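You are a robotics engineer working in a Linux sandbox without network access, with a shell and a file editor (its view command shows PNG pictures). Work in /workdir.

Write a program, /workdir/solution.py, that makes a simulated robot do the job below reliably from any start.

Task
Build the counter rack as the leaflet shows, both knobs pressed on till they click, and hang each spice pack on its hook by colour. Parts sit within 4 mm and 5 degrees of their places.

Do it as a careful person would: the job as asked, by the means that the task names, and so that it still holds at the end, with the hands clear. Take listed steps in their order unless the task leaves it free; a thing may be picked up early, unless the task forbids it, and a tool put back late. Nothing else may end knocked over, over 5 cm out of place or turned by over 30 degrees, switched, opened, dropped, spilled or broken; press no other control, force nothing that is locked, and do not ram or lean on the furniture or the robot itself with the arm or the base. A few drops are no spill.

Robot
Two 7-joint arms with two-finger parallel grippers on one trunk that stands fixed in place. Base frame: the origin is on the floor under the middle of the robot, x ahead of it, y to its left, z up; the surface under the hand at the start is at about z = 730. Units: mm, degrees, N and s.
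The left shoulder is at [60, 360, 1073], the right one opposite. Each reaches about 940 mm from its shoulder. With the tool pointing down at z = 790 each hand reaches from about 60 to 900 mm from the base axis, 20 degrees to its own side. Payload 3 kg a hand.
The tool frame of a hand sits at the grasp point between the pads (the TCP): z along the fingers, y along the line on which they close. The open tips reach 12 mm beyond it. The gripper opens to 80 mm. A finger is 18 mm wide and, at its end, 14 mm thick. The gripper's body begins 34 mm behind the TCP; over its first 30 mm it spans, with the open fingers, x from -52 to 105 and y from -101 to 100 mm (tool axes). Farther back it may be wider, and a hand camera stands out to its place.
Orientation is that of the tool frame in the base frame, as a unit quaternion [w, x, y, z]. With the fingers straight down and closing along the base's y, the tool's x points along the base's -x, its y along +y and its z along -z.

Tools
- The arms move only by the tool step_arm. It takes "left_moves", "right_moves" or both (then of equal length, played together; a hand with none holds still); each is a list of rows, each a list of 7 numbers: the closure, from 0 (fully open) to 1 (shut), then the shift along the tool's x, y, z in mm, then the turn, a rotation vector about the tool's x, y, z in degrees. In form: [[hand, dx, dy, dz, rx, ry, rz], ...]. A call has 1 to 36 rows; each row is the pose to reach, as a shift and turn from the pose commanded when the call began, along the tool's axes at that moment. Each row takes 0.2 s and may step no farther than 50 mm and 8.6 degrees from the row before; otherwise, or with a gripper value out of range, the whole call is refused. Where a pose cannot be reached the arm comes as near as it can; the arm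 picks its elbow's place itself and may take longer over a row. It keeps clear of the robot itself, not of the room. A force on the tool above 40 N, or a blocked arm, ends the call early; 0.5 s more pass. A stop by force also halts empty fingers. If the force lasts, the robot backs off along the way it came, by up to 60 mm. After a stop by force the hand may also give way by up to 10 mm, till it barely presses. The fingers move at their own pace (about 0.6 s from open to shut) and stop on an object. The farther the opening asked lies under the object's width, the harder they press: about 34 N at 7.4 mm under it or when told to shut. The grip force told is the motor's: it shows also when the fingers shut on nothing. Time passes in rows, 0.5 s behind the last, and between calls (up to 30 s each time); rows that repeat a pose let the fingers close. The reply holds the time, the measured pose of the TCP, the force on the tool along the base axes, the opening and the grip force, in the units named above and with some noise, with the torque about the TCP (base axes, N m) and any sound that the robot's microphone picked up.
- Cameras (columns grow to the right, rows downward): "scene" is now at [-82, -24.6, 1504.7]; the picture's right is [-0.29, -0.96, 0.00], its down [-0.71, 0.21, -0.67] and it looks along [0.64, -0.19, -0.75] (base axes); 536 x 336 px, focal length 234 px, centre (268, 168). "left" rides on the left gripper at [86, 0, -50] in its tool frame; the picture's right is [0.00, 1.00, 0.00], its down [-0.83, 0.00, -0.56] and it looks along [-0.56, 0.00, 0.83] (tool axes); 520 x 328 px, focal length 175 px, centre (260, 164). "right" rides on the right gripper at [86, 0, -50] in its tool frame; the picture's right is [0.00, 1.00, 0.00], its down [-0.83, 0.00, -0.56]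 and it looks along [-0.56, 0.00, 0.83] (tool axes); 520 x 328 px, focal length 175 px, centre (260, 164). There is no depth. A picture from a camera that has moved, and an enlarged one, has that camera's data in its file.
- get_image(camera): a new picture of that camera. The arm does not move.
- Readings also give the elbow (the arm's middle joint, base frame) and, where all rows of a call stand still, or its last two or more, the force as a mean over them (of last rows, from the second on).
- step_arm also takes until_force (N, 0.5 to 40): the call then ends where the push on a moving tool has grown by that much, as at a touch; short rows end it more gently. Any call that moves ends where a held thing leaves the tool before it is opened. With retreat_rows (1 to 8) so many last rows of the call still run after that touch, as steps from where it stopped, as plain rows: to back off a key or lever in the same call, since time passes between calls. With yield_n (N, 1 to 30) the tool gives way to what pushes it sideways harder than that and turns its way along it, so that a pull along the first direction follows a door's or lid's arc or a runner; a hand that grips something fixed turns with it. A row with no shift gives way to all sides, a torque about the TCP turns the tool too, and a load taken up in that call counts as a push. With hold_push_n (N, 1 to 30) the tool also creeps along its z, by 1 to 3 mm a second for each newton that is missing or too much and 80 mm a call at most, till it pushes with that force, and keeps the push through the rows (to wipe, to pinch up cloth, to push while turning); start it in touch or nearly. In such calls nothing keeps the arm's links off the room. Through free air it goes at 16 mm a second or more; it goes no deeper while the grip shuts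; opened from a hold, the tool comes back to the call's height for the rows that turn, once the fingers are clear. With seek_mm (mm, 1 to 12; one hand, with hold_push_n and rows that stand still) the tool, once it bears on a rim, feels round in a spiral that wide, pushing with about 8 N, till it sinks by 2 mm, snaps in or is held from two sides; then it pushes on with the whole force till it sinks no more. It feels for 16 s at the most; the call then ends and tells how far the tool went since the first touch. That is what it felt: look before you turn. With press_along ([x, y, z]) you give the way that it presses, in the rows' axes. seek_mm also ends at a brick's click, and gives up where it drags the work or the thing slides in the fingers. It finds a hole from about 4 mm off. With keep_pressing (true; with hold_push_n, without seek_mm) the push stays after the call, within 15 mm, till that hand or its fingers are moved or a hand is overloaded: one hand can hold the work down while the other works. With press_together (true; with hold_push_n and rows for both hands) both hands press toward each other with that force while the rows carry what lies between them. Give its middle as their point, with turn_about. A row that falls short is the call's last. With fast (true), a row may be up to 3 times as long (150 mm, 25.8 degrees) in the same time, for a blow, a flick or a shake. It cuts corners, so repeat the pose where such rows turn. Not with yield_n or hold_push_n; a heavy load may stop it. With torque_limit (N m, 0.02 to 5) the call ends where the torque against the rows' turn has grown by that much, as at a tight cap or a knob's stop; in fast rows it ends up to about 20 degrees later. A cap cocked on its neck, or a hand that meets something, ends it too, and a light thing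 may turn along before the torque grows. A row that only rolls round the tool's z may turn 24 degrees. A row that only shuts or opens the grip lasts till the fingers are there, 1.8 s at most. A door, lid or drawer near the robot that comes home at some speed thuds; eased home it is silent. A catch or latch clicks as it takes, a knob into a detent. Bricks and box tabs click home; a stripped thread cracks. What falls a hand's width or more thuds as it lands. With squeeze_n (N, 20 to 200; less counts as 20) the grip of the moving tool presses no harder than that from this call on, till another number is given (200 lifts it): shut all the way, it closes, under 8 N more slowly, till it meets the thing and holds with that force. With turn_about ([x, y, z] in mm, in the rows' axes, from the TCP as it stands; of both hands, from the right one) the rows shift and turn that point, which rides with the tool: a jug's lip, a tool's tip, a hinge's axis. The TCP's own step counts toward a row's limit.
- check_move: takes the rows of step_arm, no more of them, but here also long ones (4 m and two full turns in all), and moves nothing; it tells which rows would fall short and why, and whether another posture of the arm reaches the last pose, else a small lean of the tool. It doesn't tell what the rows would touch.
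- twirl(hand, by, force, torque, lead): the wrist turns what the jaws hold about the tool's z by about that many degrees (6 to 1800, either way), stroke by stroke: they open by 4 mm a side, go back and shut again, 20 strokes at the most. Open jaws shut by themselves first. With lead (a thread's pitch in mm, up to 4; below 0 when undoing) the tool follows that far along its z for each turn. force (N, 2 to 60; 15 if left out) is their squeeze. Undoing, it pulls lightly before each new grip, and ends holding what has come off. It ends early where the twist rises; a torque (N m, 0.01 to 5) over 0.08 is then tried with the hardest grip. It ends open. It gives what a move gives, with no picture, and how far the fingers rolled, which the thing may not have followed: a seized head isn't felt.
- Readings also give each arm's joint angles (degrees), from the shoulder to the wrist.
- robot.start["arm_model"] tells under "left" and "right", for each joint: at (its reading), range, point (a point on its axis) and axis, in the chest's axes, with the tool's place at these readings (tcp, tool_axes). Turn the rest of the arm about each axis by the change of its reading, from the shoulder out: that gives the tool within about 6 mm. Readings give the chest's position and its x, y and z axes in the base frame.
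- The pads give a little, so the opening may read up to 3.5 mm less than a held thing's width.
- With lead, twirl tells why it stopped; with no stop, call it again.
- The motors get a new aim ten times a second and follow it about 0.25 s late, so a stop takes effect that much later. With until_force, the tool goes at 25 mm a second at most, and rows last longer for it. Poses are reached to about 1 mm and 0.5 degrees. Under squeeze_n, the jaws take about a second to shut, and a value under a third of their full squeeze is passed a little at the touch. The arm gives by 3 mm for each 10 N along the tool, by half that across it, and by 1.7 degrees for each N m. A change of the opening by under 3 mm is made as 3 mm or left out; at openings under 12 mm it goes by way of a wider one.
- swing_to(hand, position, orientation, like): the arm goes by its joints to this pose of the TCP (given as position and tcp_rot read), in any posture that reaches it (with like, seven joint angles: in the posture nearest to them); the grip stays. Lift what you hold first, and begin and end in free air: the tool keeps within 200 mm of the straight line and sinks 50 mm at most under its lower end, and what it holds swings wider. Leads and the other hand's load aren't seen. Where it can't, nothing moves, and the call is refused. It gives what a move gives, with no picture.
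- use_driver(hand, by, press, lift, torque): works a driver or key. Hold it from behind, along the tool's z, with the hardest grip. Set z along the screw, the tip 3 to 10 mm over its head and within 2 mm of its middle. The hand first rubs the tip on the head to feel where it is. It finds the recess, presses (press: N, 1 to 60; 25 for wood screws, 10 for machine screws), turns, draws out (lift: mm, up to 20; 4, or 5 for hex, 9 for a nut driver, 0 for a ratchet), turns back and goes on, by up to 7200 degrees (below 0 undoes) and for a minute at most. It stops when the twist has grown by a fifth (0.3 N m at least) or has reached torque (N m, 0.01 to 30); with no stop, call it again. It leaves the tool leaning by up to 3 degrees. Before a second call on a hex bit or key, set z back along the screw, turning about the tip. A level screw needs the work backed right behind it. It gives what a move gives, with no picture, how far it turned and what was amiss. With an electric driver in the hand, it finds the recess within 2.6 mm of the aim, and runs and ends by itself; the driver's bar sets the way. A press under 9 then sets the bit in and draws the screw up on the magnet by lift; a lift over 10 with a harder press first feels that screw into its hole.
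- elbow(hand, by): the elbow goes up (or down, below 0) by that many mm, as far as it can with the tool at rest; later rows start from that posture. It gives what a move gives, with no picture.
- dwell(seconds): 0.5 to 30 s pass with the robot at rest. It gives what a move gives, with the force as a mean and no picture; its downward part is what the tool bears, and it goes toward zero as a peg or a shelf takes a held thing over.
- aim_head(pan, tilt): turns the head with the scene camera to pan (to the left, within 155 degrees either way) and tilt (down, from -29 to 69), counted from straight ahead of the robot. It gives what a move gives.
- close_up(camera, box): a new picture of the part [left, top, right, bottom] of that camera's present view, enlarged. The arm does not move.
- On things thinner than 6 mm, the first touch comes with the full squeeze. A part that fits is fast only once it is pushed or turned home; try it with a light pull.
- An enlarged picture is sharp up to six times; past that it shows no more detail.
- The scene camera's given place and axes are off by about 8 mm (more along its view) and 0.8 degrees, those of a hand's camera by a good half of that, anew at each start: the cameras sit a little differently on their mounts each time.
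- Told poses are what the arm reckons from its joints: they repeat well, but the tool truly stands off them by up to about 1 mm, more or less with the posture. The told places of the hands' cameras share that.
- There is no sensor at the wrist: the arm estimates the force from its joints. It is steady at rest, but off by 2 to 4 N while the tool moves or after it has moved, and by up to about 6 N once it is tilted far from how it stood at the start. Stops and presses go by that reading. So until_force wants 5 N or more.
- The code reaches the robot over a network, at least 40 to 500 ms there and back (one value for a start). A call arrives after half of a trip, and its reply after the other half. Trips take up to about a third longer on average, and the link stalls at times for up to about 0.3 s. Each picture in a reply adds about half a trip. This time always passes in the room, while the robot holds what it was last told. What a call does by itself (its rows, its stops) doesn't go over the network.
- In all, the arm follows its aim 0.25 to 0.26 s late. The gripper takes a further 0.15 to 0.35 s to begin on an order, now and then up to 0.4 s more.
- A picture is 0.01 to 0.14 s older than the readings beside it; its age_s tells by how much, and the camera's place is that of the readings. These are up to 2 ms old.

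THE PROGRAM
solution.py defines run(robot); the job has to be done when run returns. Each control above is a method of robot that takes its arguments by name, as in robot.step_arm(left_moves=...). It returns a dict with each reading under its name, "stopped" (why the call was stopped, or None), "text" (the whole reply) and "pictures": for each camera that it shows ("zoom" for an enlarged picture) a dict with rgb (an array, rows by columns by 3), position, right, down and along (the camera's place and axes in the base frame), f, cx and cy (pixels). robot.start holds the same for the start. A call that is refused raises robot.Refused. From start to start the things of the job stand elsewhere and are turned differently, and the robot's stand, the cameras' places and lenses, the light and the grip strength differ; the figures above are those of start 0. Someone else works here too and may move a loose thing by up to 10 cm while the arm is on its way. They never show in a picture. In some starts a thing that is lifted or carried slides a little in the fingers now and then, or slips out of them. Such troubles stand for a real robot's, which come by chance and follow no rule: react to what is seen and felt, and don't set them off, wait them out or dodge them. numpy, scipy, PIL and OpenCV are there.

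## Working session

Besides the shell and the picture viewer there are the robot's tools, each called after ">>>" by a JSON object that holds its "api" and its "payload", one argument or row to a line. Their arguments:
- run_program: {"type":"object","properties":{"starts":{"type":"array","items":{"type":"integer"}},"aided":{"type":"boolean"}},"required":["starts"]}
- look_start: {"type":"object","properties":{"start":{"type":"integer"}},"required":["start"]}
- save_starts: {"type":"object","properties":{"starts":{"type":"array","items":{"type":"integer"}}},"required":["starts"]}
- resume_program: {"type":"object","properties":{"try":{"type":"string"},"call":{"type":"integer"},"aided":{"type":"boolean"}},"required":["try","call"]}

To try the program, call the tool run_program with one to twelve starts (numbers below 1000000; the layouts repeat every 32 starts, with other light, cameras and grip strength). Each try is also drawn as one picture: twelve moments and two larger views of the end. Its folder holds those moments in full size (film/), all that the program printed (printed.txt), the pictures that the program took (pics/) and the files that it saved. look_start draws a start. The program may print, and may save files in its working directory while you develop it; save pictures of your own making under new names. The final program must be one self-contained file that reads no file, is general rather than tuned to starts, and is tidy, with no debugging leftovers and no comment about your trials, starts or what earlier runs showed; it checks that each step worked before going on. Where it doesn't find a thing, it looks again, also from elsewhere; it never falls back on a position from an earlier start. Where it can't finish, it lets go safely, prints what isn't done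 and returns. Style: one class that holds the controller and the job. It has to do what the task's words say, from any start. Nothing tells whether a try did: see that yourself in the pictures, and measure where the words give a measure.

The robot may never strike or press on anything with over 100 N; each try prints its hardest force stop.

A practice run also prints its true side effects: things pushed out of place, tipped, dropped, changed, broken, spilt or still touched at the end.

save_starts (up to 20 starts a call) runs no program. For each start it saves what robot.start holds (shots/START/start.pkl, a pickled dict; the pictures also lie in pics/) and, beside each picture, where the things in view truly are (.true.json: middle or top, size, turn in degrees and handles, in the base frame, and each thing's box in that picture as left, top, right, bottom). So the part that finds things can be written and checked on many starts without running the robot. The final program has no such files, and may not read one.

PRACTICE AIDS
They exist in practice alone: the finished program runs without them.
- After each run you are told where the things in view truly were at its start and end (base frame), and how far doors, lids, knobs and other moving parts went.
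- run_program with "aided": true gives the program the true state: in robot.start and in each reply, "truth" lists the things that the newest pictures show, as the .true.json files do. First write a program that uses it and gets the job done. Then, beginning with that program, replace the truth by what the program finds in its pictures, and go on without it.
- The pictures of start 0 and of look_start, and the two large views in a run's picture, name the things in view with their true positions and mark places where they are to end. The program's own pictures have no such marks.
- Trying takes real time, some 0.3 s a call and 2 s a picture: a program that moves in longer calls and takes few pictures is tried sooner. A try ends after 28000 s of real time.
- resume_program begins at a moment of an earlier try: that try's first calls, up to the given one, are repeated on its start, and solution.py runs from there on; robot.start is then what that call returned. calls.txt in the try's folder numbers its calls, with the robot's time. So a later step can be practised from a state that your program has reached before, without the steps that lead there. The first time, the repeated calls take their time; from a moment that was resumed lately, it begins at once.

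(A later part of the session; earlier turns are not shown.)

View /tmp/a.png

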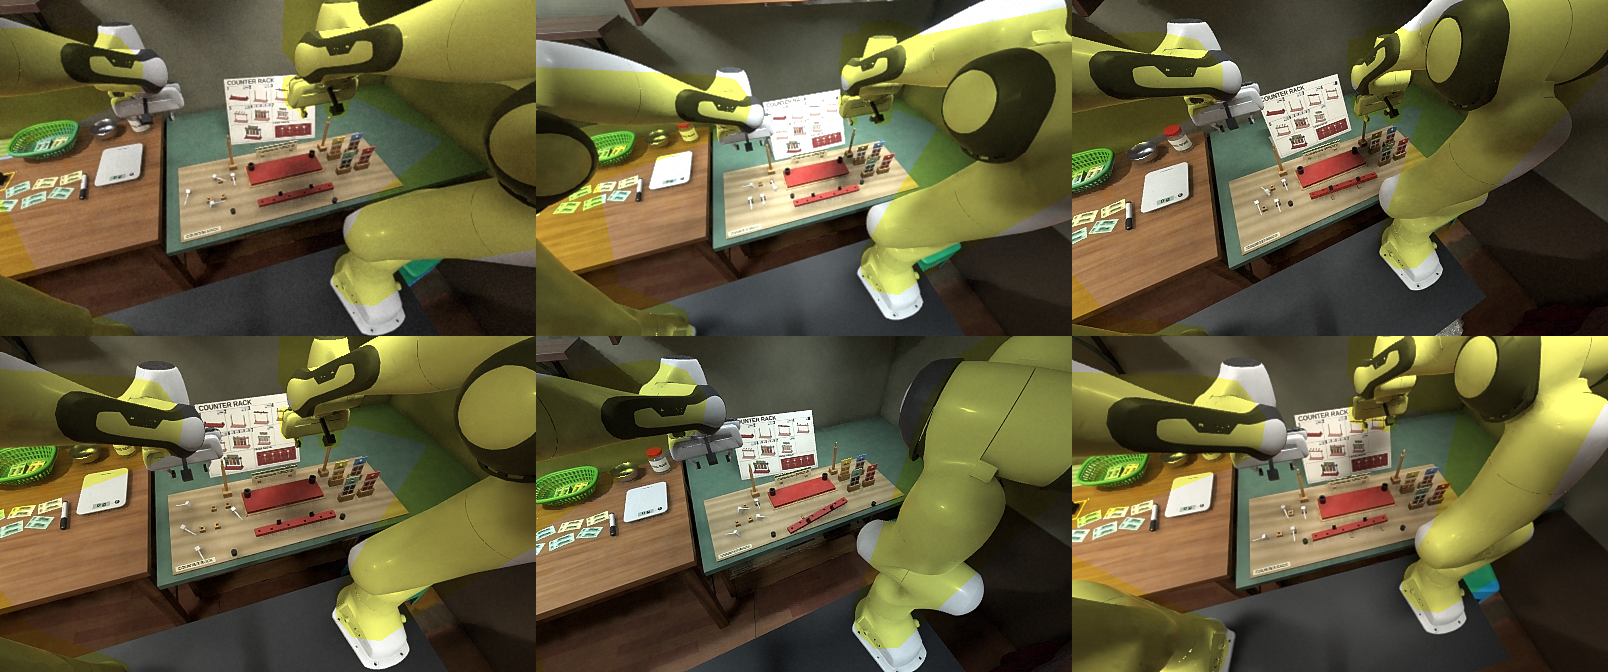

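```bash
cd /workdir && for r in runs/02[24]_start*; do sed -n '/===== sign/,$p' $r/log.txt | grep -E "press|offset sign" | sed 's/.*c[0-9]* *//' | cut -c1-70 | tr '\n' ' '; echo; done | grep .; grep -h "offset.*pack" runs/02[24]_start*/log.txt | awk '{print $6}' | sort -n | tail -12 | tr '\n' ' '
```

```text
press True 10.0 from [ 2.1  0.1 23.7] to [ 0.8  0.2 -0.8] [0.2, 1.1, 2 offset sign 0.63 [-1.5 -0.5 -2.   0.1  0.1  0.1] offset sign 0.47 [-1.4  0.2 -1.3  0.1 -1.3  0.1] 
press True 10.0 from [ 1.   0.1 23.9] to [ 1.2  1.2 -1.2] [1.3, -0.3,  offset sign 0.62 [-0.6  0.8 -2.3 -0.1 -0.4  0.3] offset sign 0.57 [-1.3  1.2 -1.4  0.  -1.6  0.4] 
press True 10.0 from [ 2.1 -0.2 24.2] to [ 1.2 -0.2 -0.9] [-0.5, -0.2, offset sign 0.66 [-1.6 -0.3 -2.1 -0.1 -1.  -0.2] offset sign 0.74 [-1.6  0.4 -1.3 -0.  -3.7 -0. ] 
press True 10.0 from [ 1.4  0.9 24. ] to [ 1.3  0.4 -1. ] [1.9, 1.3, 9 offset sign 0.64 [-1.3 -0.3 -2.2  0.  -0.1  0. ] offset sign 0.49 [-0.8  0.2 -0.9 -0.  -2.4 -0.1] 
press True 10.0 from [ 2.6  0.2 23.9] to [ 0.8  0.5 -1. ] [-0.8, 0.0,  offset sign 0.61 [-1.1  0.5 -2.1 -0.  -0.2  0.4] offset sign 0.48 [-1.3  0.9 -1.1  0.  -2.3  0.3] 
press True 10.0 from [ 2.   0.5 24. ] to [ 1.2 -0.9 -1. ] [1.5, 2.4, 9 offset sign 0.60 [-0.7 -0.4 -2.3  0.2 -0.5  0.4] offset sign 0.55 [-0.9  0.  -1.1 -0.  -2.7 -0. ] 
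press True 10.0 from [ 1.5  0.5 24.4] to [ 1.2 -0.6 -0.9] [4.0, 0.9, 1 offset sign 0.67 [-1.3 -0.6 -2.3 -0.  -2.3  0. ] offset sign 0.51 [-0.7 -0.2 -0.8  0.  -2.6 -0. ] 
press True 10.0 from [ 1.9 -0.4 24.4] to [ 1.2  0.3 -1.6] [1.9, 0.7, 1 offset sign 0.65 [-1.2  0.6 -2.3 -0.  -0.2 -0.1] offset sign 0.64 [-1.3  1.1 -1.  -0.  -3.2  0. ] 
press True 10.0 from [ 2.3 -0.5 23.4] to [ 1.2  0.6 -1.2] [0.0, 0.3, 1 offset sign 0.84 [ 0.5 -0.7 -3.2 -0.1 -1.  -0.2] offset sign 0.77 [-1.8  0.3 -0.8 -0.  -3.9 -0.1] offset sign 0.71 [-1.3  0.3 -1.1  0.1 -3.6  0. ] 
press True 10.0 from [ 1.8 -0.  24.5] to [ 1.4  0.4 -0.5] [-0.5, 1.2,  offset sign 1.27 [-2.6  0.4 -0.4 -0.1 -6.4 -0. ] offset sign 1.17 [-2.5  0.5 -0.8  0.1 -5.8 -0.1] 
0.46 0.46 0.48 0.48 0.49 0.49 0.50 0.55 0.55 0.58 0.60 0.62 
```

```bash
cd /workdir && wc -l src/*.py dev/debug.py && cat src/a_geometry.py src/b_shapes.py
```

```text
  154 src/a_geometry.py
   84 src/b_shapes.py
  197 src/c_edges.py
  281 src/d_search.py
  120 src/e_kit.py
  226 src/f_plan.py
  690 src/g_job.py
  151 dev/debug.py
 1903 total
"""Builds the counter rack from its kit and hangs the spice packs on it.

Every part has a small solid model. The hand cameras find the parts by colour and fit the models to
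the edges that they see: on the board, in the fingers and on the rack. Each part is fetched, measured
in the grip, put in and looked at again; one that slips or sits wrongly is found and fetched anew.

Poses are 4 x 4 matrices, in mm and degrees. The rack's frame lies on the work board under the middle
of the foot, with x toward the back, y to the left and z up. A part in its place has the same axes.
"""
from collections import Counter
from contextlib import suppress
from itertools import product
from types import SimpleNamespace as Bag

import cv2
import numpy as np
from scipy.spatial import ConvexHull, cKDTree
from scipy.spatial.transform import Rotation


# ---------------------------------------------------------------- poses

def turn(vector):
    return cv2.Rodrigues(np.radians(np.asarray(vector, float)))[0]


def turn_of(matrix):
    return np.degrees(cv2.Rodrigues(np.ascontiguousarray(matrix[:3, :3]))[0].ravel())


def pose(place=(0, 0, 0), axes=np.eye(3)):
    T = np.eye(4)
    T[:3, :3], T[:3, 3] = axes[:3, :3], place
    return T


def shift(x=0, y=0, z=0):
    return pose((x, y, z))


def spin(x=0, y=0, z=0):
    return pose(axes=turn((x, y, z)))


def nudge(six):
    return pose(six[:3], turn(six[3:]))


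def about(point, rotation):
    return pose(point) @ rotation @ pose(np.negative(point))


def inverse(T):
    return pose(-T[:3, :3].T @ T[:3, 3], T[:3, :3].T)


def apply(T, points):
    return np.asarray(points, float) @ T[:3, :3].T + T[:3, 3]


def length(v):
    return np.linalg.norm(v, axis=-1)


def unit(v):
    return v / np.maximum(length(v), 1e-9)[..., None]


def angle(a, b):
    return np.degrees(np.arccos(np.clip(np.dot(a, b), -1, 1)))


def bearing(v):
    return np.degrees(np.arctan2(v[1], v[0]))


def wrap(degrees):
    return (degrees + 180) % 360 - 180


def swing(a, b):
    """The smallest turn that takes direction a to direction b."""
    return unit(np.cross(a, b)) * angle(a, b)


def gap(A, B):
    """Distance and angle between two poses."""
    return length(A[:3, 3] - B[:3, 3]), length(turn_of(A[:3, :3].T @ B[:3, :3]))


UP = np.array([0.0, 0.0, 1.0])
DOWN = spin(y=180)


def lean_and_yaw(tool):
    """A tool's attitude as a lean from straight down after a turn about the vertical."""
    lean = swing(-UP, tool[:3, 2])
    return lean, bearing(turn(-lean) @ -tool[:3, 0])


# ---------------------------------------------------------------- arms

def arm_from(start, hand):
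    model = start['arm_model'][hand]
    chest = pose(start['chest position'], np.array(start['chest axes']).T)
    limits = np.array(model['range'], float)
    return Bag(at=np.array(model['at']), low=limits[:, 0], high=limits[:, 1],
               points=apply(chest, model['point']), axes=unit(np.array(model['axis']) @ chest[:3, :3].T),
               tool=tool_in(start, hand), side=np.sign(model['axis'][0][2]))


def tool_in(reply, hand):
    w, x, y, z = reply[hand + '_tcp_rot']
    return pose(reply[hand + '_position'], Rotation.from_quat([x, y, z, w]).as_matrix())


def chain(arm, joints):
    """The tool's pose, and a point and the axis of each joint, at these joint angles."""
    R, t, points, axes = np.eye(3), np.zeros(3), [], []
    for point, axis, change in zip(arm.points, arm.axes, joints - arm.at):
        points.append(R @ point + t)
        axes.append(R @ axis)
        R = R @ turn(axis * change)
        t = points[-1] - R @ point
    return pose(t, R) @ arm.tool, np.array(points), np.array(axes)


def solve(arm, goal, joints, margin=0):
    """Joint angles near the given ones, and by a margin inside their ranges, that reach the goal; else None."""
    joints, low, high = np.array(joints, float), arm.low + margin, arm.high - margin
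    ease, middle = np.array([1, 1, 0.35, 1, 1, 1, 1]), (low[6] + high[6]) / 2
    for _ in range(25):
        tool, points, axes = chain(arm, joints)
        error = np.r_[(goal[:3, 3] - tool[:3, 3]) / 300, np.radians(turn_of(goal[:3, :3] @ tool[:3, :3].T))]
        if length(error) < 0.003:
            joints[6] = middle + wrap(joints[6] - middle)
            return joints if low[6] < joints[6] < high[6] and joints[3] > 38 else None
        J = np.r_[np.cross(axes, tool[:3, 3] - points).T / 300, axes.T] * ease
        step = np.degrees(ease * (J.T @ np.linalg.solve(J @ J.T + 1e-3 * np.eye(6), error)))
        joints += step / max(1, np.abs(step).max() / 30)
        joints[:6] = np.clip(joints, low, high)[:6]
    return None


def posture(arm, goal, margin=3):
    """Joint angles, elbow up and clear of the limits and of the other arm, that reach the goal; else None."""
    wrist = apply(goal, [0, 0, -200])
    if length(wrist[:2] - arm.points[0, :2] * (1, -1)) < 320:
        return None
    heading = bearing(wrist - arm.points[0])
    roll = heading - lean_and_yaw(goal)[1]
    return solve(arm, goal, [arm.side * heading, 5, 0, 125, 0, 55, arm.side * roll], margin)


# ---------------------------------------------------------------- solid models

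def box(xs, ys, zs):
    return np.array(list(product(xs, ys, zs)), float)


def block(depth, width, bottom, top, x=0, y=0):
    return box((x - depth / 2, x + depth / 2), (y - width / 2, y + width / 2), (bottom, top))


def ring(radius, z, x=0, y=0, corners=28):
    a = (np.arange(corners) + 0.5) * 2 * np.pi / corners
    return np.c_[x + radius * np.cos(a), y + radius * np.sin(a), np.full(corners, float(z))]


def lathe(*profile, x=0, y=0):
    return np.vstack([ring(radius, z, x, y) for radius, z in profile])


def rounded(points, radius):
    ways = box(*[(-1, 0, 1)] * 3)
    return (points[:, None] + radius * unit(ways)).reshape(-1, 3)


def solid(paint, points):
    """A convex piece of one colour: its planes, its edges with the two planes at each, and surface points."""
    hull = ConvexHull(points)
    planes, face = np.unique(hull.equations.round(4) + 0.0, axis=0, return_inverse=True)
    face = face.ravel()
    triangle, corner = np.nonzero(face[:, None] < face[hull.neighbors])
    ends = hull.simplices[triangle[:, None], (corner[:, None] + [1, 2]) % 3]
    corners = points[hull.vertices]
    middle = (corners.min(0) + corners.max(0)) / 2
    return Bag(paint=paint, planes=planes, corners=corners, middle=middle, radius=length(corners - middle).max(),
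               triangles=points[hull.simplices], edges=points[ends],
               faces=planes[np.c_[face[triangle], face[hull.neighbors[triangle, corner]]]])


def skin(piece, spacing=4):
    """Points all over the surface of a convex piece."""
    points = [piece.corners]
    for a, b, c in piece.triangles:
        steps = np.linspace(0, 1, int(length([b - a, c - a, c - b]).max() / spacing) + 2)
        s, t, _ = box(steps, steps, [0]).T
        points.append((a + np.outer(s, b - a) + np.outer(t, c - a))[s + t < 1.001])
    points = np.vstack(points)
    return points[np.unique(np.round(points / spacing), axis=0, return_index=True)[1]]


def spread_over(points, count):
    """The indices of so many points that lie far from each other."""
    chosen, distance = [], length(points - points.mean(0))
    for _ in range(count):
        chosen.append(distance.argmax())
        distance = length(points[:, None] - points[chosen]).min(1)
    return chosen


def shape(pieces, holes=(), printed=False):
    """A model of convex pieces (paint, points), the most telling paint first, and of holes (rim, outward normal).

    A printed model's paints fade where its faces are seen at a glancing angle.
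    """
    solids = [solid(*piece) for piece in pieces]
    edges, faces = [s.edges for s in solids], [s.faces for s in solids]
    sharp = [(s.faces[:, 0, :3] * s.faces[:, 1, :3]).sum(1) < 0.5 for s in solids]
    for rim, normal in holes:
        edges.append(np.stack([rim, np.roll(rim, 1, 0)], 1))
        faces.append(np.tile(np.r_[normal, -rim[0] @ normal], (len(rim), 2, 1)))
        sharp.append(np.ones(len(rim), bool))
    skins = [skin(s) for s in solids]
    cloud = np.vstack(skins)
    paints = np.repeat([s.paint for s in solids], [len(s) for s in skins])
    main = np.count_nonzero(paints == paints[0])
    marks = spread_over(cloud[:main], 30)
    if main < len(cloud):
        marks += [main + k for k in spread_over(cloud[main:], 14)]
    corners = np.vstack([s.corners for s in solids])
    middle = (corners.min(0) + corners.max(0)) / 2
    return Bag(solids=solids, edges=np.vstack(edges), faces=np.vstack(faces), sharp=np.concatenate(sharp),
               cloud=cloud, marks=cloud[marks], paints=paints[marks], corners=corners, middle=middle,
               radius=length(corners - middle).max(), printed=printed)
```

```bash
cd /workdir && cat src/e_kit.py src/f_plan.py
```

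```text
# ---------------------------------------------------------------- the kit

SIDES = (1, -1)
HOOK_HOLES = (96, 32, -32, -96)
PACK_COLOURS = ('green', 'yellow', 'red', 'blue')
POST_HOLDERS = [(72.5, 215 * s) for s in SIDES]
PACK_HOLDERS = list(product((-87.5, 2.5), (-240, -328)))
HOOK_HOLDERS = [(7.5, 225), (7.5, 280), (-77.5, 280), (-77.5, 335)]
SIGN_HOLDER, SIGN_DRAWN_OUT = 107.5, -158

BOARD = shape([('plain', block(118, 333, 0, 3))]
              + [('wood', block(5, 332, 0.5, 2.5, 56 * s)) for s in SIDES]
              + [('wood', block(36, 36, 0, 26, x, y)) for x, y in POST_HOLDERS]
              + [('wood', block(24, 62, 0, 36, x, y)) for x, y in PACK_HOLDERS]
              + [('wood', block(21, 21, 0, 16, x, y)) for x, y in HOOK_HOLDERS]
              + [('wood', block(24, 8, 0, 8, -153, 65 * s)) for s in SIDES]
              + [('wood', block(10, 14, 0, 12, SIGN_HOLDER, 70 * s)) for s in SIDES])

# Behind the board the leaflet leans on its stand; on the wall there is a shelf above it and a lower one to its left.
OFF_LIMITS = np.r_[skin(solid('white', np.r_[block(0, 500, 0, 0, 155, -10), block(10, 500, 268, 268, 340, -10)]), 10),
                   skin(solid('wood', box((0, 300), (-600, 600), (660, 760))), 30),
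                   skin(solid('wood', box((180, 400), (600, 1000), (430, 760))), 30)]

ACROSS_X, ACROSS_Y, ACROSS_Z = spin(z=90), np.eye(4), spin(x=90)


def grips(points, closing, width, backs, cost=0, firm=True):
    """Tool poses in a part's frame, all round the closing line, with the TCP by `backs` short of the points."""
    return [Bag(tool=pose(point, closing) @ spin(y=pitch) @ spin(z=flip) @ shift(z=-back),
                width=width, cost=cost + 2 * (back - backs[0]), firm=firm)
            for point, pitch, flip, back in product(points, range(0, 360, 15), (0, 180), backs)]


def rolls(point, axis, step):
    return [about(point, spin(**{axis: a})) for a in range(0, 360, step)]


def kind_of(model, symmetry=360, lies=(), twins=(), holders=(), holds=(), way_in=(), play=1.0, push=8, bearing=0):
    """A kind of part.

    symmetry: the turn about its z that leaves it the same; lies: how it may rest other than upright;
    twins: moves after which its colours look much the same; way_in: its offsets from its place, from
    just clear of the rack on; play: how well it has to be aimed; push: the force that seats it.
    """
    return Bag(shape=model, symmetry=symmetry, lies=np.array([np.eye(4), np.eye(4), *lies]), twins=twins[1:],
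               holders=holders, grips=holds, way_in=np.array(way_in, float), play=play, push=push, bearing=bearing)


FOOT = kind_of(shape([('red', block(105, 320, 0, 16))]
                     + [('black', lathe((14, 16), (14, 46), x=27.5, y=140 * s)) for s in SIDES]),
               twins=rolls((0, 0, 0), 'z', 180))

POST = kind_of(shape([('wood', lathe((7, 0), (7, 160))), ('wood', lathe((4, 160), (4, 183), (1.4, 187)))]),
               symmetry=1, lies=[spin(y=90), spin(y=85), spin(y=95)], twins=rolls((0, 0, 93), 'y', 180),
               holders=POST_HOLDERS, way_in=[(0, 0, 47), (0, 0, 0)], push=10,
               holds=grips([(0, 0, 157)], ACROSS_Y, 14, [0])
               + grips([(0, 0, 145), (0, 0, 115), (0, 0, 85)], ACROSS_Y, 14, [4, 7, 10, 13], cost=8))

RAIL = kind_of(shape([('red', block(28, 312, -16, 0))]
                     + [('black', np.array([(9 + leaf * x, 64 * s + y, z) for y in (-8, 8)
                                            for x, z in ((1.7, 0), (5, 0), (1.7, 10), (6.3, 18.3))]))
                        for s, leaf in product(SIDES, SIDES)],
                     [(ring(4.65, z, 0, 140 * s), way * UP) for s in SIDES for z, way in ((0, 1), (-16, -1))]
                     + [(ring(6.22, 0, -5, y, corners=4), UP) for y in HOOK_HOLES]),
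               lies=[spin(y=a) for a in (0, 25, -25, 90, -90, 180)],
               twins=[spin(z=a) @ roll for a in (0, 180) for roll in rolls((0, 0, -8), 'y', 30)],
               way_in=[(0, 0, 33), (0, 0, 0)], push=10,
               holds=grips([(0, 0, -8)], ACROSS_X, 28, [5.5, 8])
               + grips([(0, 30, -8), (0, -30, -8)], ACROSS_X, 28, [5.5, 8], cost=25)
               + grips([(0, 100, -8), (0, -100, -8)], ACROSS_X, 28, [5.5], cost=60, firm=False)
               + grips([(0, 0, -8)], ACROSS_Z, 16, [4, 10], cost=30))

KNOB = kind_of(shape([('black', lathe((10, 0), (10, 17.8), (8.8, 19)))], [(ring(4.4, 0), -UP)]),
               symmetry=1, lies=[spin(y=90), spin(y=180)], way_in=[(0, 0, 14), (0, 0, 0)], push=26,
               twins=rolls((0, 0, 9.5), 'y', 90) + rolls((0, 0, 9.5), 'x', 90)[1::2],
               holds=grips([(0, 0, 9.5)], ACROSS_Y, 20, [5.5, 8]))

HOOK = kind_of(shape([('white', rounded(block(11.6, 13.6, 1.2, 13.8), 1.2)),
                      ('white', rounded(box((-45.5, -4), (-1, 1), (6.2, 8.2)), 1)),
                      ('white', rounded(np.r_[block(0, 2, 6.2, 8.2, -45), block(0, 2, 8.7, 10.7, -54.3)], 1)),
                      ('cream', rounded(block(6.4, 6.4, -13.2, 2), 0.8))]),
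               lies=[spin(y=-22), spin(y=-22), spin(x=90), spin(x=-90), spin(x=180), spin(y=90)],
               twins=rolls((0, 0, 7), 'x', 45), way_in=[(0, 0, 17), (0, 0, 0)], play=0.35, push=6,
               holds=grips([(0, 0, 7.5)], ACROSS_Y, 16, [7, 10])
               + grips([(-3.5, 0, 7.5)], ACROSS_Y, 16, [7, 10], cost=10)
               + grips([(0, 0, 7.2)], ACROSS_X, 14, [15.6], cost=40)
               + grips([(-22, 0, 7), (-36, 0, 7)], ACROSS_Y, 4, [3, 6], cost=50, firm=False)
               + grips([(-22, 0, 7), (-36, 0, 7)], ACROSS_Z, 4, [3, 6], cost=50, firm=False))

PACKS = [kind_of(shape([(colour, block(2.4, 56, 91, 125)), ('film', np.r_[block(5.2, 52, 0, 91), block(10, 42, 5, 86)])],
                       [(ring(5.9, 1.2 * s, 112.5)[:, ::-1], np.array([s, 0, 0])) for s in SIDES]),
                 symmetry=180, lies=[spin(y=90), spin(y=90), spin(y=45), spin(x=90)], holders=PACK_HOLDERS,
                 way_in=[(-35, 0, 6.4), (-27, 0, 6.2), (-18, 0, 3.9), (0, 0, 3), (0, 0, 0)], push=0, bearing=116.3,
                 holds=grips([(0, 19, 125), (0, -19, 125)], ACROSS_X, 2.4, [0])
                 + grips([(0, 0, 75), (0, 0, 45)], ACROSS_Y, 52, [8, 12, 15], cost=40))
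         for colour in PACK_COLOURS]

SIGN = kind_of(shape([('green', block(2, 200, 45, 55)), ('cream', block(2, 200, 0, 45))], printed=True),
               symmetry=180, lies=[spin(y=45), spin(y=90)], twins=rolls((0, 0, 50), 'y', 15),
               holders=[(SIGN_HOLDER, 0), (SIGN_HOLDER, SIGN_DRAWN_OUT)], way_in=[(0, 0, 24), (-2, 0, 0)], push=10,
               holds=grips([(0, 0, 49)], ACROSS_X, 2, [0, 5])
               + grips([(0, y, 49) for y in (-85, -35, 35, 85)], ACROSS_X, 2, [0, 5], cost=25))


def leaflet(foot):
    """The places in the leaflet's order. Each has its `seat` on the first of its `bases`, by which it is aimed at."""
    def place(name, kind, seat, *bases):
        return Bag(name=name, kind=kind, seat=np.array(seat, float), bases=bases, part=None)

    ground = Bag(part=foot)
    ends = ('left', 'right')
    posts = [place(f'{end} post', POST, (27.5, 140 * s, 4), ground) for end, s in zip(ends, SIDES)]
    rail = place('rail', RAIL, (27.5, 0, 180), ground, *posts)
    knobs = [place(f'{end} knob', KNOB, (0, 0, 177), post, rail) for end, post in zip(ends, posts)]
    hooks = [place(f'hook {k + 1}', HOOK, (-5, y, 0), rail) for k, y in enumerate(HOOK_HOLES)]
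    packs = [place(f'{colour} pack', kind, (-27.5, 0, 7.2), hook, rail)
             for colour, kind, hook in zip(PACK_COLOURS, PACKS, hooks)]
    return [*posts, rail, *knobs, *hooks, *packs, place('sign', SIGN, (9, 0, 0), rail)]


# ---------------------------------------------------------------- room for the hand

DETOUR = 200


def line(start, goal, pace):
    """Poses along the straight way to the goal."""
    distance, twist = gap(start, goal)
    count = int(np.ceil(max(distance / pace, twist / min(8, pace)) - 1e-3))
    six = np.r_[apply(inverse(start), goal[:3, 3]), turn_of(inverse(start) @ goal)]
    return [start @ nudge(six * k / count) for k in range(1, count + 1)]


def sweep(arm, start, goal, pace):
    """Poses along the way on which the joints go evenly from one posture to the other."""
    count = np.abs(goal - start).max() / 10
    while True:
        poses = [chain(arm, joints)[0] for joints in np.linspace(start, goal, int(count) + 2)]
        excess = (np.array([gap(a, b) for a, b in zip(poses, poses[1:])]) / (pace, 8)).max()
        if excess <= 1:
            return poses[1:]
        count = (len(poses) - 1) * excess


def station(mount, spot, yaw, pitch, height):
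    """The tool pose from which the hand's camera, at this height over the spot, sees it clear of the fingers."""
    tool = spin(z=yaw) @ spin(y=pitch) @ DOWN
    camera = tool @ mount @ spin(x=-7)
    return pose(spot + camera[:3, 2] * height / camera[2, 2] - camera[:3, 3], tool)


def hand_boxes(opening):
    """The lower and upper corners of boxes round the hand, in the tool's frame: fingers, palm, the rest."""
    fingers = [[(-x, s * (opening / 2 + inner), top), (x, s * (opening / 2 + outer), tip)] for s in SIDES
               for x, inner, outer, top, tip in ((9, 0, 15, -7, 12), (10, 5, 21, -16, -7), (11, 10, 27, -36, -16))]
    palm = [[(-19, -101, -64), (19, 101, -34)], [(-32, -104, -104), (32, 104, -64)]]
    plug = [[(-53, -20, -90), (-25, 20, -42)]]
    camera = [[(70, -22, -85), (106, 22, -47)], [(20, -10, -100), (80, 10, -60)]]
    wrist = [[(-55, -55, -300), (55, 55, -100)], [(-90, -90, -265), (90, 90, -150)]]
    return np.sort(np.array(fingers + palm + plug + camera + wrist, float), axis=1)


def room(tool, opening, points, floor):
    """How far the hand stays from the points and from the floor, counted up to 25 mm."""
    low, high = hand_boxes(opening).transpose(1, 0, 2)
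    local = apply(inverse(tool), points[points @ tool[:3, 2] < tool[:3, 3] @ tool[:3, 2] + 37])
    local = np.float32(local[np.maximum(np.abs(local[:, 0]), np.abs(local[:, 1])) < 130].T.copy())
    beside = np.maximum(np.float32(low)[..., None] - local, local - np.float32(high)[..., None]).max(1)
    above = tool[2, 3] + np.minimum(low * tool[2, :3], high * tool[2, :3]).sum(1) - floor
    gaps = np.minimum(beside.min(1, initial=99), above)
    return min(25, gaps[:6].min(), (gaps[6:].min() - 1) * 0.6)


def pinched(model, place, width):
    """Whether a part that has this pose in the tool's frame lies between the pads."""
    x, y, z = apply(place, model.cloud).T
    return np.any((np.abs(x) < 9) & (np.abs(y) > width / 2 - 2) & (np.abs(z - 2.5) < 8))


def tilt(tool):
    return angle(tool[:3, 2], -UP)


def lowest(model, place):
    return apply(place, model.corners)[:, 2].min()


def nearest(kind, place, other):
    """Of the poses that the part's symmetry makes equal to `place`, the one most like the other."""
    R = place[:3, :3].T @ other[:3, :3]
    return place @ spin(z=round(bearing([R[0, 0] + R[1, 1], R[1, 0] - R[0, 1]]) / kind.symmetry) * kind.symmetry)


def equals(kind, place):
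    """Poses that the part's symmetry makes equal to `place`; a round part's first has its y level."""
    if kind.symmetry == 1:
        place = place @ spin(z=bearing(place[2, :2]))
    return np.array([place @ spin(z=a) for a in range(0, 360, max(kind.symmetry, 15))])


def standoff(kind, grip):
    """How far the open hand has to draw back to be clear of the part."""
    points = apply(inverse(grip), kind.shape.cloud)
    return 24 - points[np.abs(points[:, 0]) < 14, 2].min(initial=0)


def strain(arm, tool):
    """How awkward a pose is for an arm; infinite where it is out of reach."""
    joints = posture(arm, tool)
    if joints is None:
        return np.inf
    margins = np.minimum(joints - arm.low, arm.high - joints)
    return (((19 - margins).clip(0) ** 2).sum() / 4 + max(0, 60 - joints[3]) + max(0, abs(joints[4]) - 45) / 2
            + 0.04 * (164 - margins[6]))


def access(arm, kind, tool, grip, space, spares):
    """The cost of coming to and leaving this tool pose with open fingers, and the best opening for it."""
    best = np.inf, None
    for k, spare in enumerate(spares):
        opening = min(grip.width + spare, 80)
        clear = room(tool, opening, space.points, space.floor)
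        if clear > 0.3 and 40 / (1 + clear) + 5 * k < best[0]:
            best = 40 / (1 + clear) + 5 * k, opening
    if best[1] is None or room(tool, grip.width, space.points, space.floor) < 0:
        return np.inf, None
    back = tool @ shift(z=-standoff(kind, grip.tool))
    way = [shift(z=rise) @ back for rise in np.arange(0, max(40, space.floor + 230 - back[2, 3]), 35)]
    clear = min(room(step, best[1], space.points, -np.inf) for step in [tool, tool @ shift(z=-12), *way])
    if clear < 0.3:
        return np.inf, None
    return best[0] + 80 / (1 + clear) + max(strain(arm, tool), strain(arm, shift(z=50) @ back)), best[1]


def cheapest(options, surcharge, margin):
    """The option that costs about the least with its surcharge, which is slow to work out."""
    best = Bag(cost=np.inf)
    for option in sorted(options, key=lambda option: option.cost):
        if option.cost + margin > best.cost:
            break
        option = Bag(**vars(option))
        option.cost += surcharge(option)
        if option.cost < best.cost:
            best = option
    return best


def best_end(arm, kind, grip, choices, space, spares=(10, 6)):
    """The best of the tool poses at which to take or to leave a part, with the fingers' opening for it."""
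    def surcharge(choice):
        cost, choice.opening = access(arm, kind, choice.tool, grip, space, spares)
        return cost

    return cheapest(choices, surcharge, 11)


def takings(kind, places, grip):
    """Tool poses that come at a part from above. A tool rolled nearer to level rights the part as it closes."""
    choices = []
    for tool in places @ grip.tool:
        if tool[2, 2] < -0.55 and abs(tool[2, 1]) < (0.1 if kind.symmetry == 1 else 0.72):
            roll = 90 - angle(tool[:3, 1], UP)
            for eased in np.unique(np.minimum([0, 12, 24], abs(roll)) // 4 * 4):
                level = tool @ about((0, 0, 6), spin(x=np.sign(roll) * eased))
                choices.append(Bag(tool=level, cost=1.2 * eased + tilt(level) ** 2 / 70))
    return choices if choices and room(grip.tool, grip.width + 4, kind.shape.cloud, -np.inf) > 1 else []


def seatings(part, seat, mounts):
    """Gives the function that lists the tool poses at which a grip has the part in its seat.

    They are the better the less the tool leans, and where the head and the hand see the seat from unlike sides.
    """
    kind, head = part.kind, mounts['scene'][:3, 3]
    places, mouth = equals(kind, nearest(kind, seat, part.pose)), apply(seat, kind.bearing * UP)
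    palm = screen([box(*corners.T) for corners in hand_boxes(20)[6:]], None).shape

    def endings(hand, grip):
        lean, choices = tilt(seat @ grip.tool), []
        for k, tool in enumerate(places @ grip.tool if grip.firm and lean < 95 else []):
            alike = unit(head - mouth) @ unit((tool @ mounts[hand])[:3, 3] - mouth)
            unseen = hidden(mouth + ring(6, 0), head, hulls_of([body(palm, tool)])).mean()
            turned_round = k > 0 and kind.symmetry == 180
            choices.append(Bag(tool=tool, cost=lean ** 2 / 35 + 45 * alike ** 4 + 45 * unseen + 60 * turned_round))
        return choices

    return endings


def restings(kind, space, board, arms, main):
    """Gives the function that lists tool poses for laying a part down: upright, in the open, in the main arm's reach."""
    spots = apply(board, box((-175, -145, -115), range(-160, 400, 40), [0]))
    openness = space.tree.query(spots + 15 * UP)[0].clip(0, 80) + space.tree.query(spots + 170 * UP)[0] / 2

    def endings(hand, grip):
        reach = [np.abs(length((spots - arms[each].points[0])[:, :2]) - 510).clip(130) for each in (hand, main)]
        costs = (sum(reach) / 2 - openness) / 3
        choices = []
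        for (cost, lean), yaw in product(leans(kind, grip, space.floor), range(0, 360, 45)):
            tool = spin(z=yaw) @ lean
            marks = apply(tool @ inverse(grip.tool), kind.shape.marks)
            moves = (spots - (marks.min(0) + marks.max(0)) / 2) * [1, 1, 0]
            marks = marks + moves[:, None]
            fits = apply(inverse(board), marks)[..., 0].min(1) > -212
            fits &= space.tree.query(marks, distance_upper_bound=15)[0].min(1) > 14
            choices += [Bag(tool=pose(moves[k]) @ tool, cost=cost + costs[k] - costs.min())
                        for k in np.argsort(costs + 999 * ~fits)[:3] if fits[k]]
        return choices

    return endings


def leans(kind, grip, floor):
    """The best leans and heights of the tool for setting a part down: the more upright and the less dropped the better."""
    low, high = hand_boxes(min(80, grip.width + 10)).transpose(1, 0, 2)
    options = []
    for pitch, roll in product(range(-52, 53, 4), (-40, -20, -10, 0, 10, 20, 40)):
        tool = DOWN @ spin(x=roll) @ spin(y=pitch)
        place = tool @ inverse(grip.tool)
        touching = floor - lowest(kind.shape, place)
        clear = floor - (np.minimum(low * tool[2, :3], high * tool[2, :3]).sum(1) - np.repeat([1.5, 4], [6, 7])).min()
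        cost = 2 * angle(place[:3, 2], UP) + 3 * max(0, clear - touching) + tilt(tool) ** 2 / 90
        options.append((cost, shift(z=max(touching, clear)) @ tool))
    return sorted(options, key=lambda option: option[0])[:4:3]


def handling(part, arms, main, space, endings):
    """The best hand and grip for a part, with the tool poses at which to take it and to give it up."""
    kind, options = part.kind, []
    places = equals(kind, part.pose) if kind.symmetry == 1 else part.pose[None]
    for grip in kind.grips:
        takes = takings(kind, places, grip)
        options += [Bag(part=part, hand=hand, grip=grip, takes=takes,
                        cost=grip.cost + min(take.cost for take in takes) + 90 * (hand != main)) for hand in arms if takes]

    def surcharge(option):
        arm = arms[option.hand]
        option.take = best_end(arm, kind, option.grip, option.takes, space, spares=(18, 10, 6))
        if option.take.cost == np.inf:
            return np.inf
        option.give = best_end(arm, kind, option.grip, endings(option.hand, option.grip), space)
        return option.take.cost - min(take.cost for take in option.takes) + option.give.cost

    return cheapest(options, surcharge, 24)
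```

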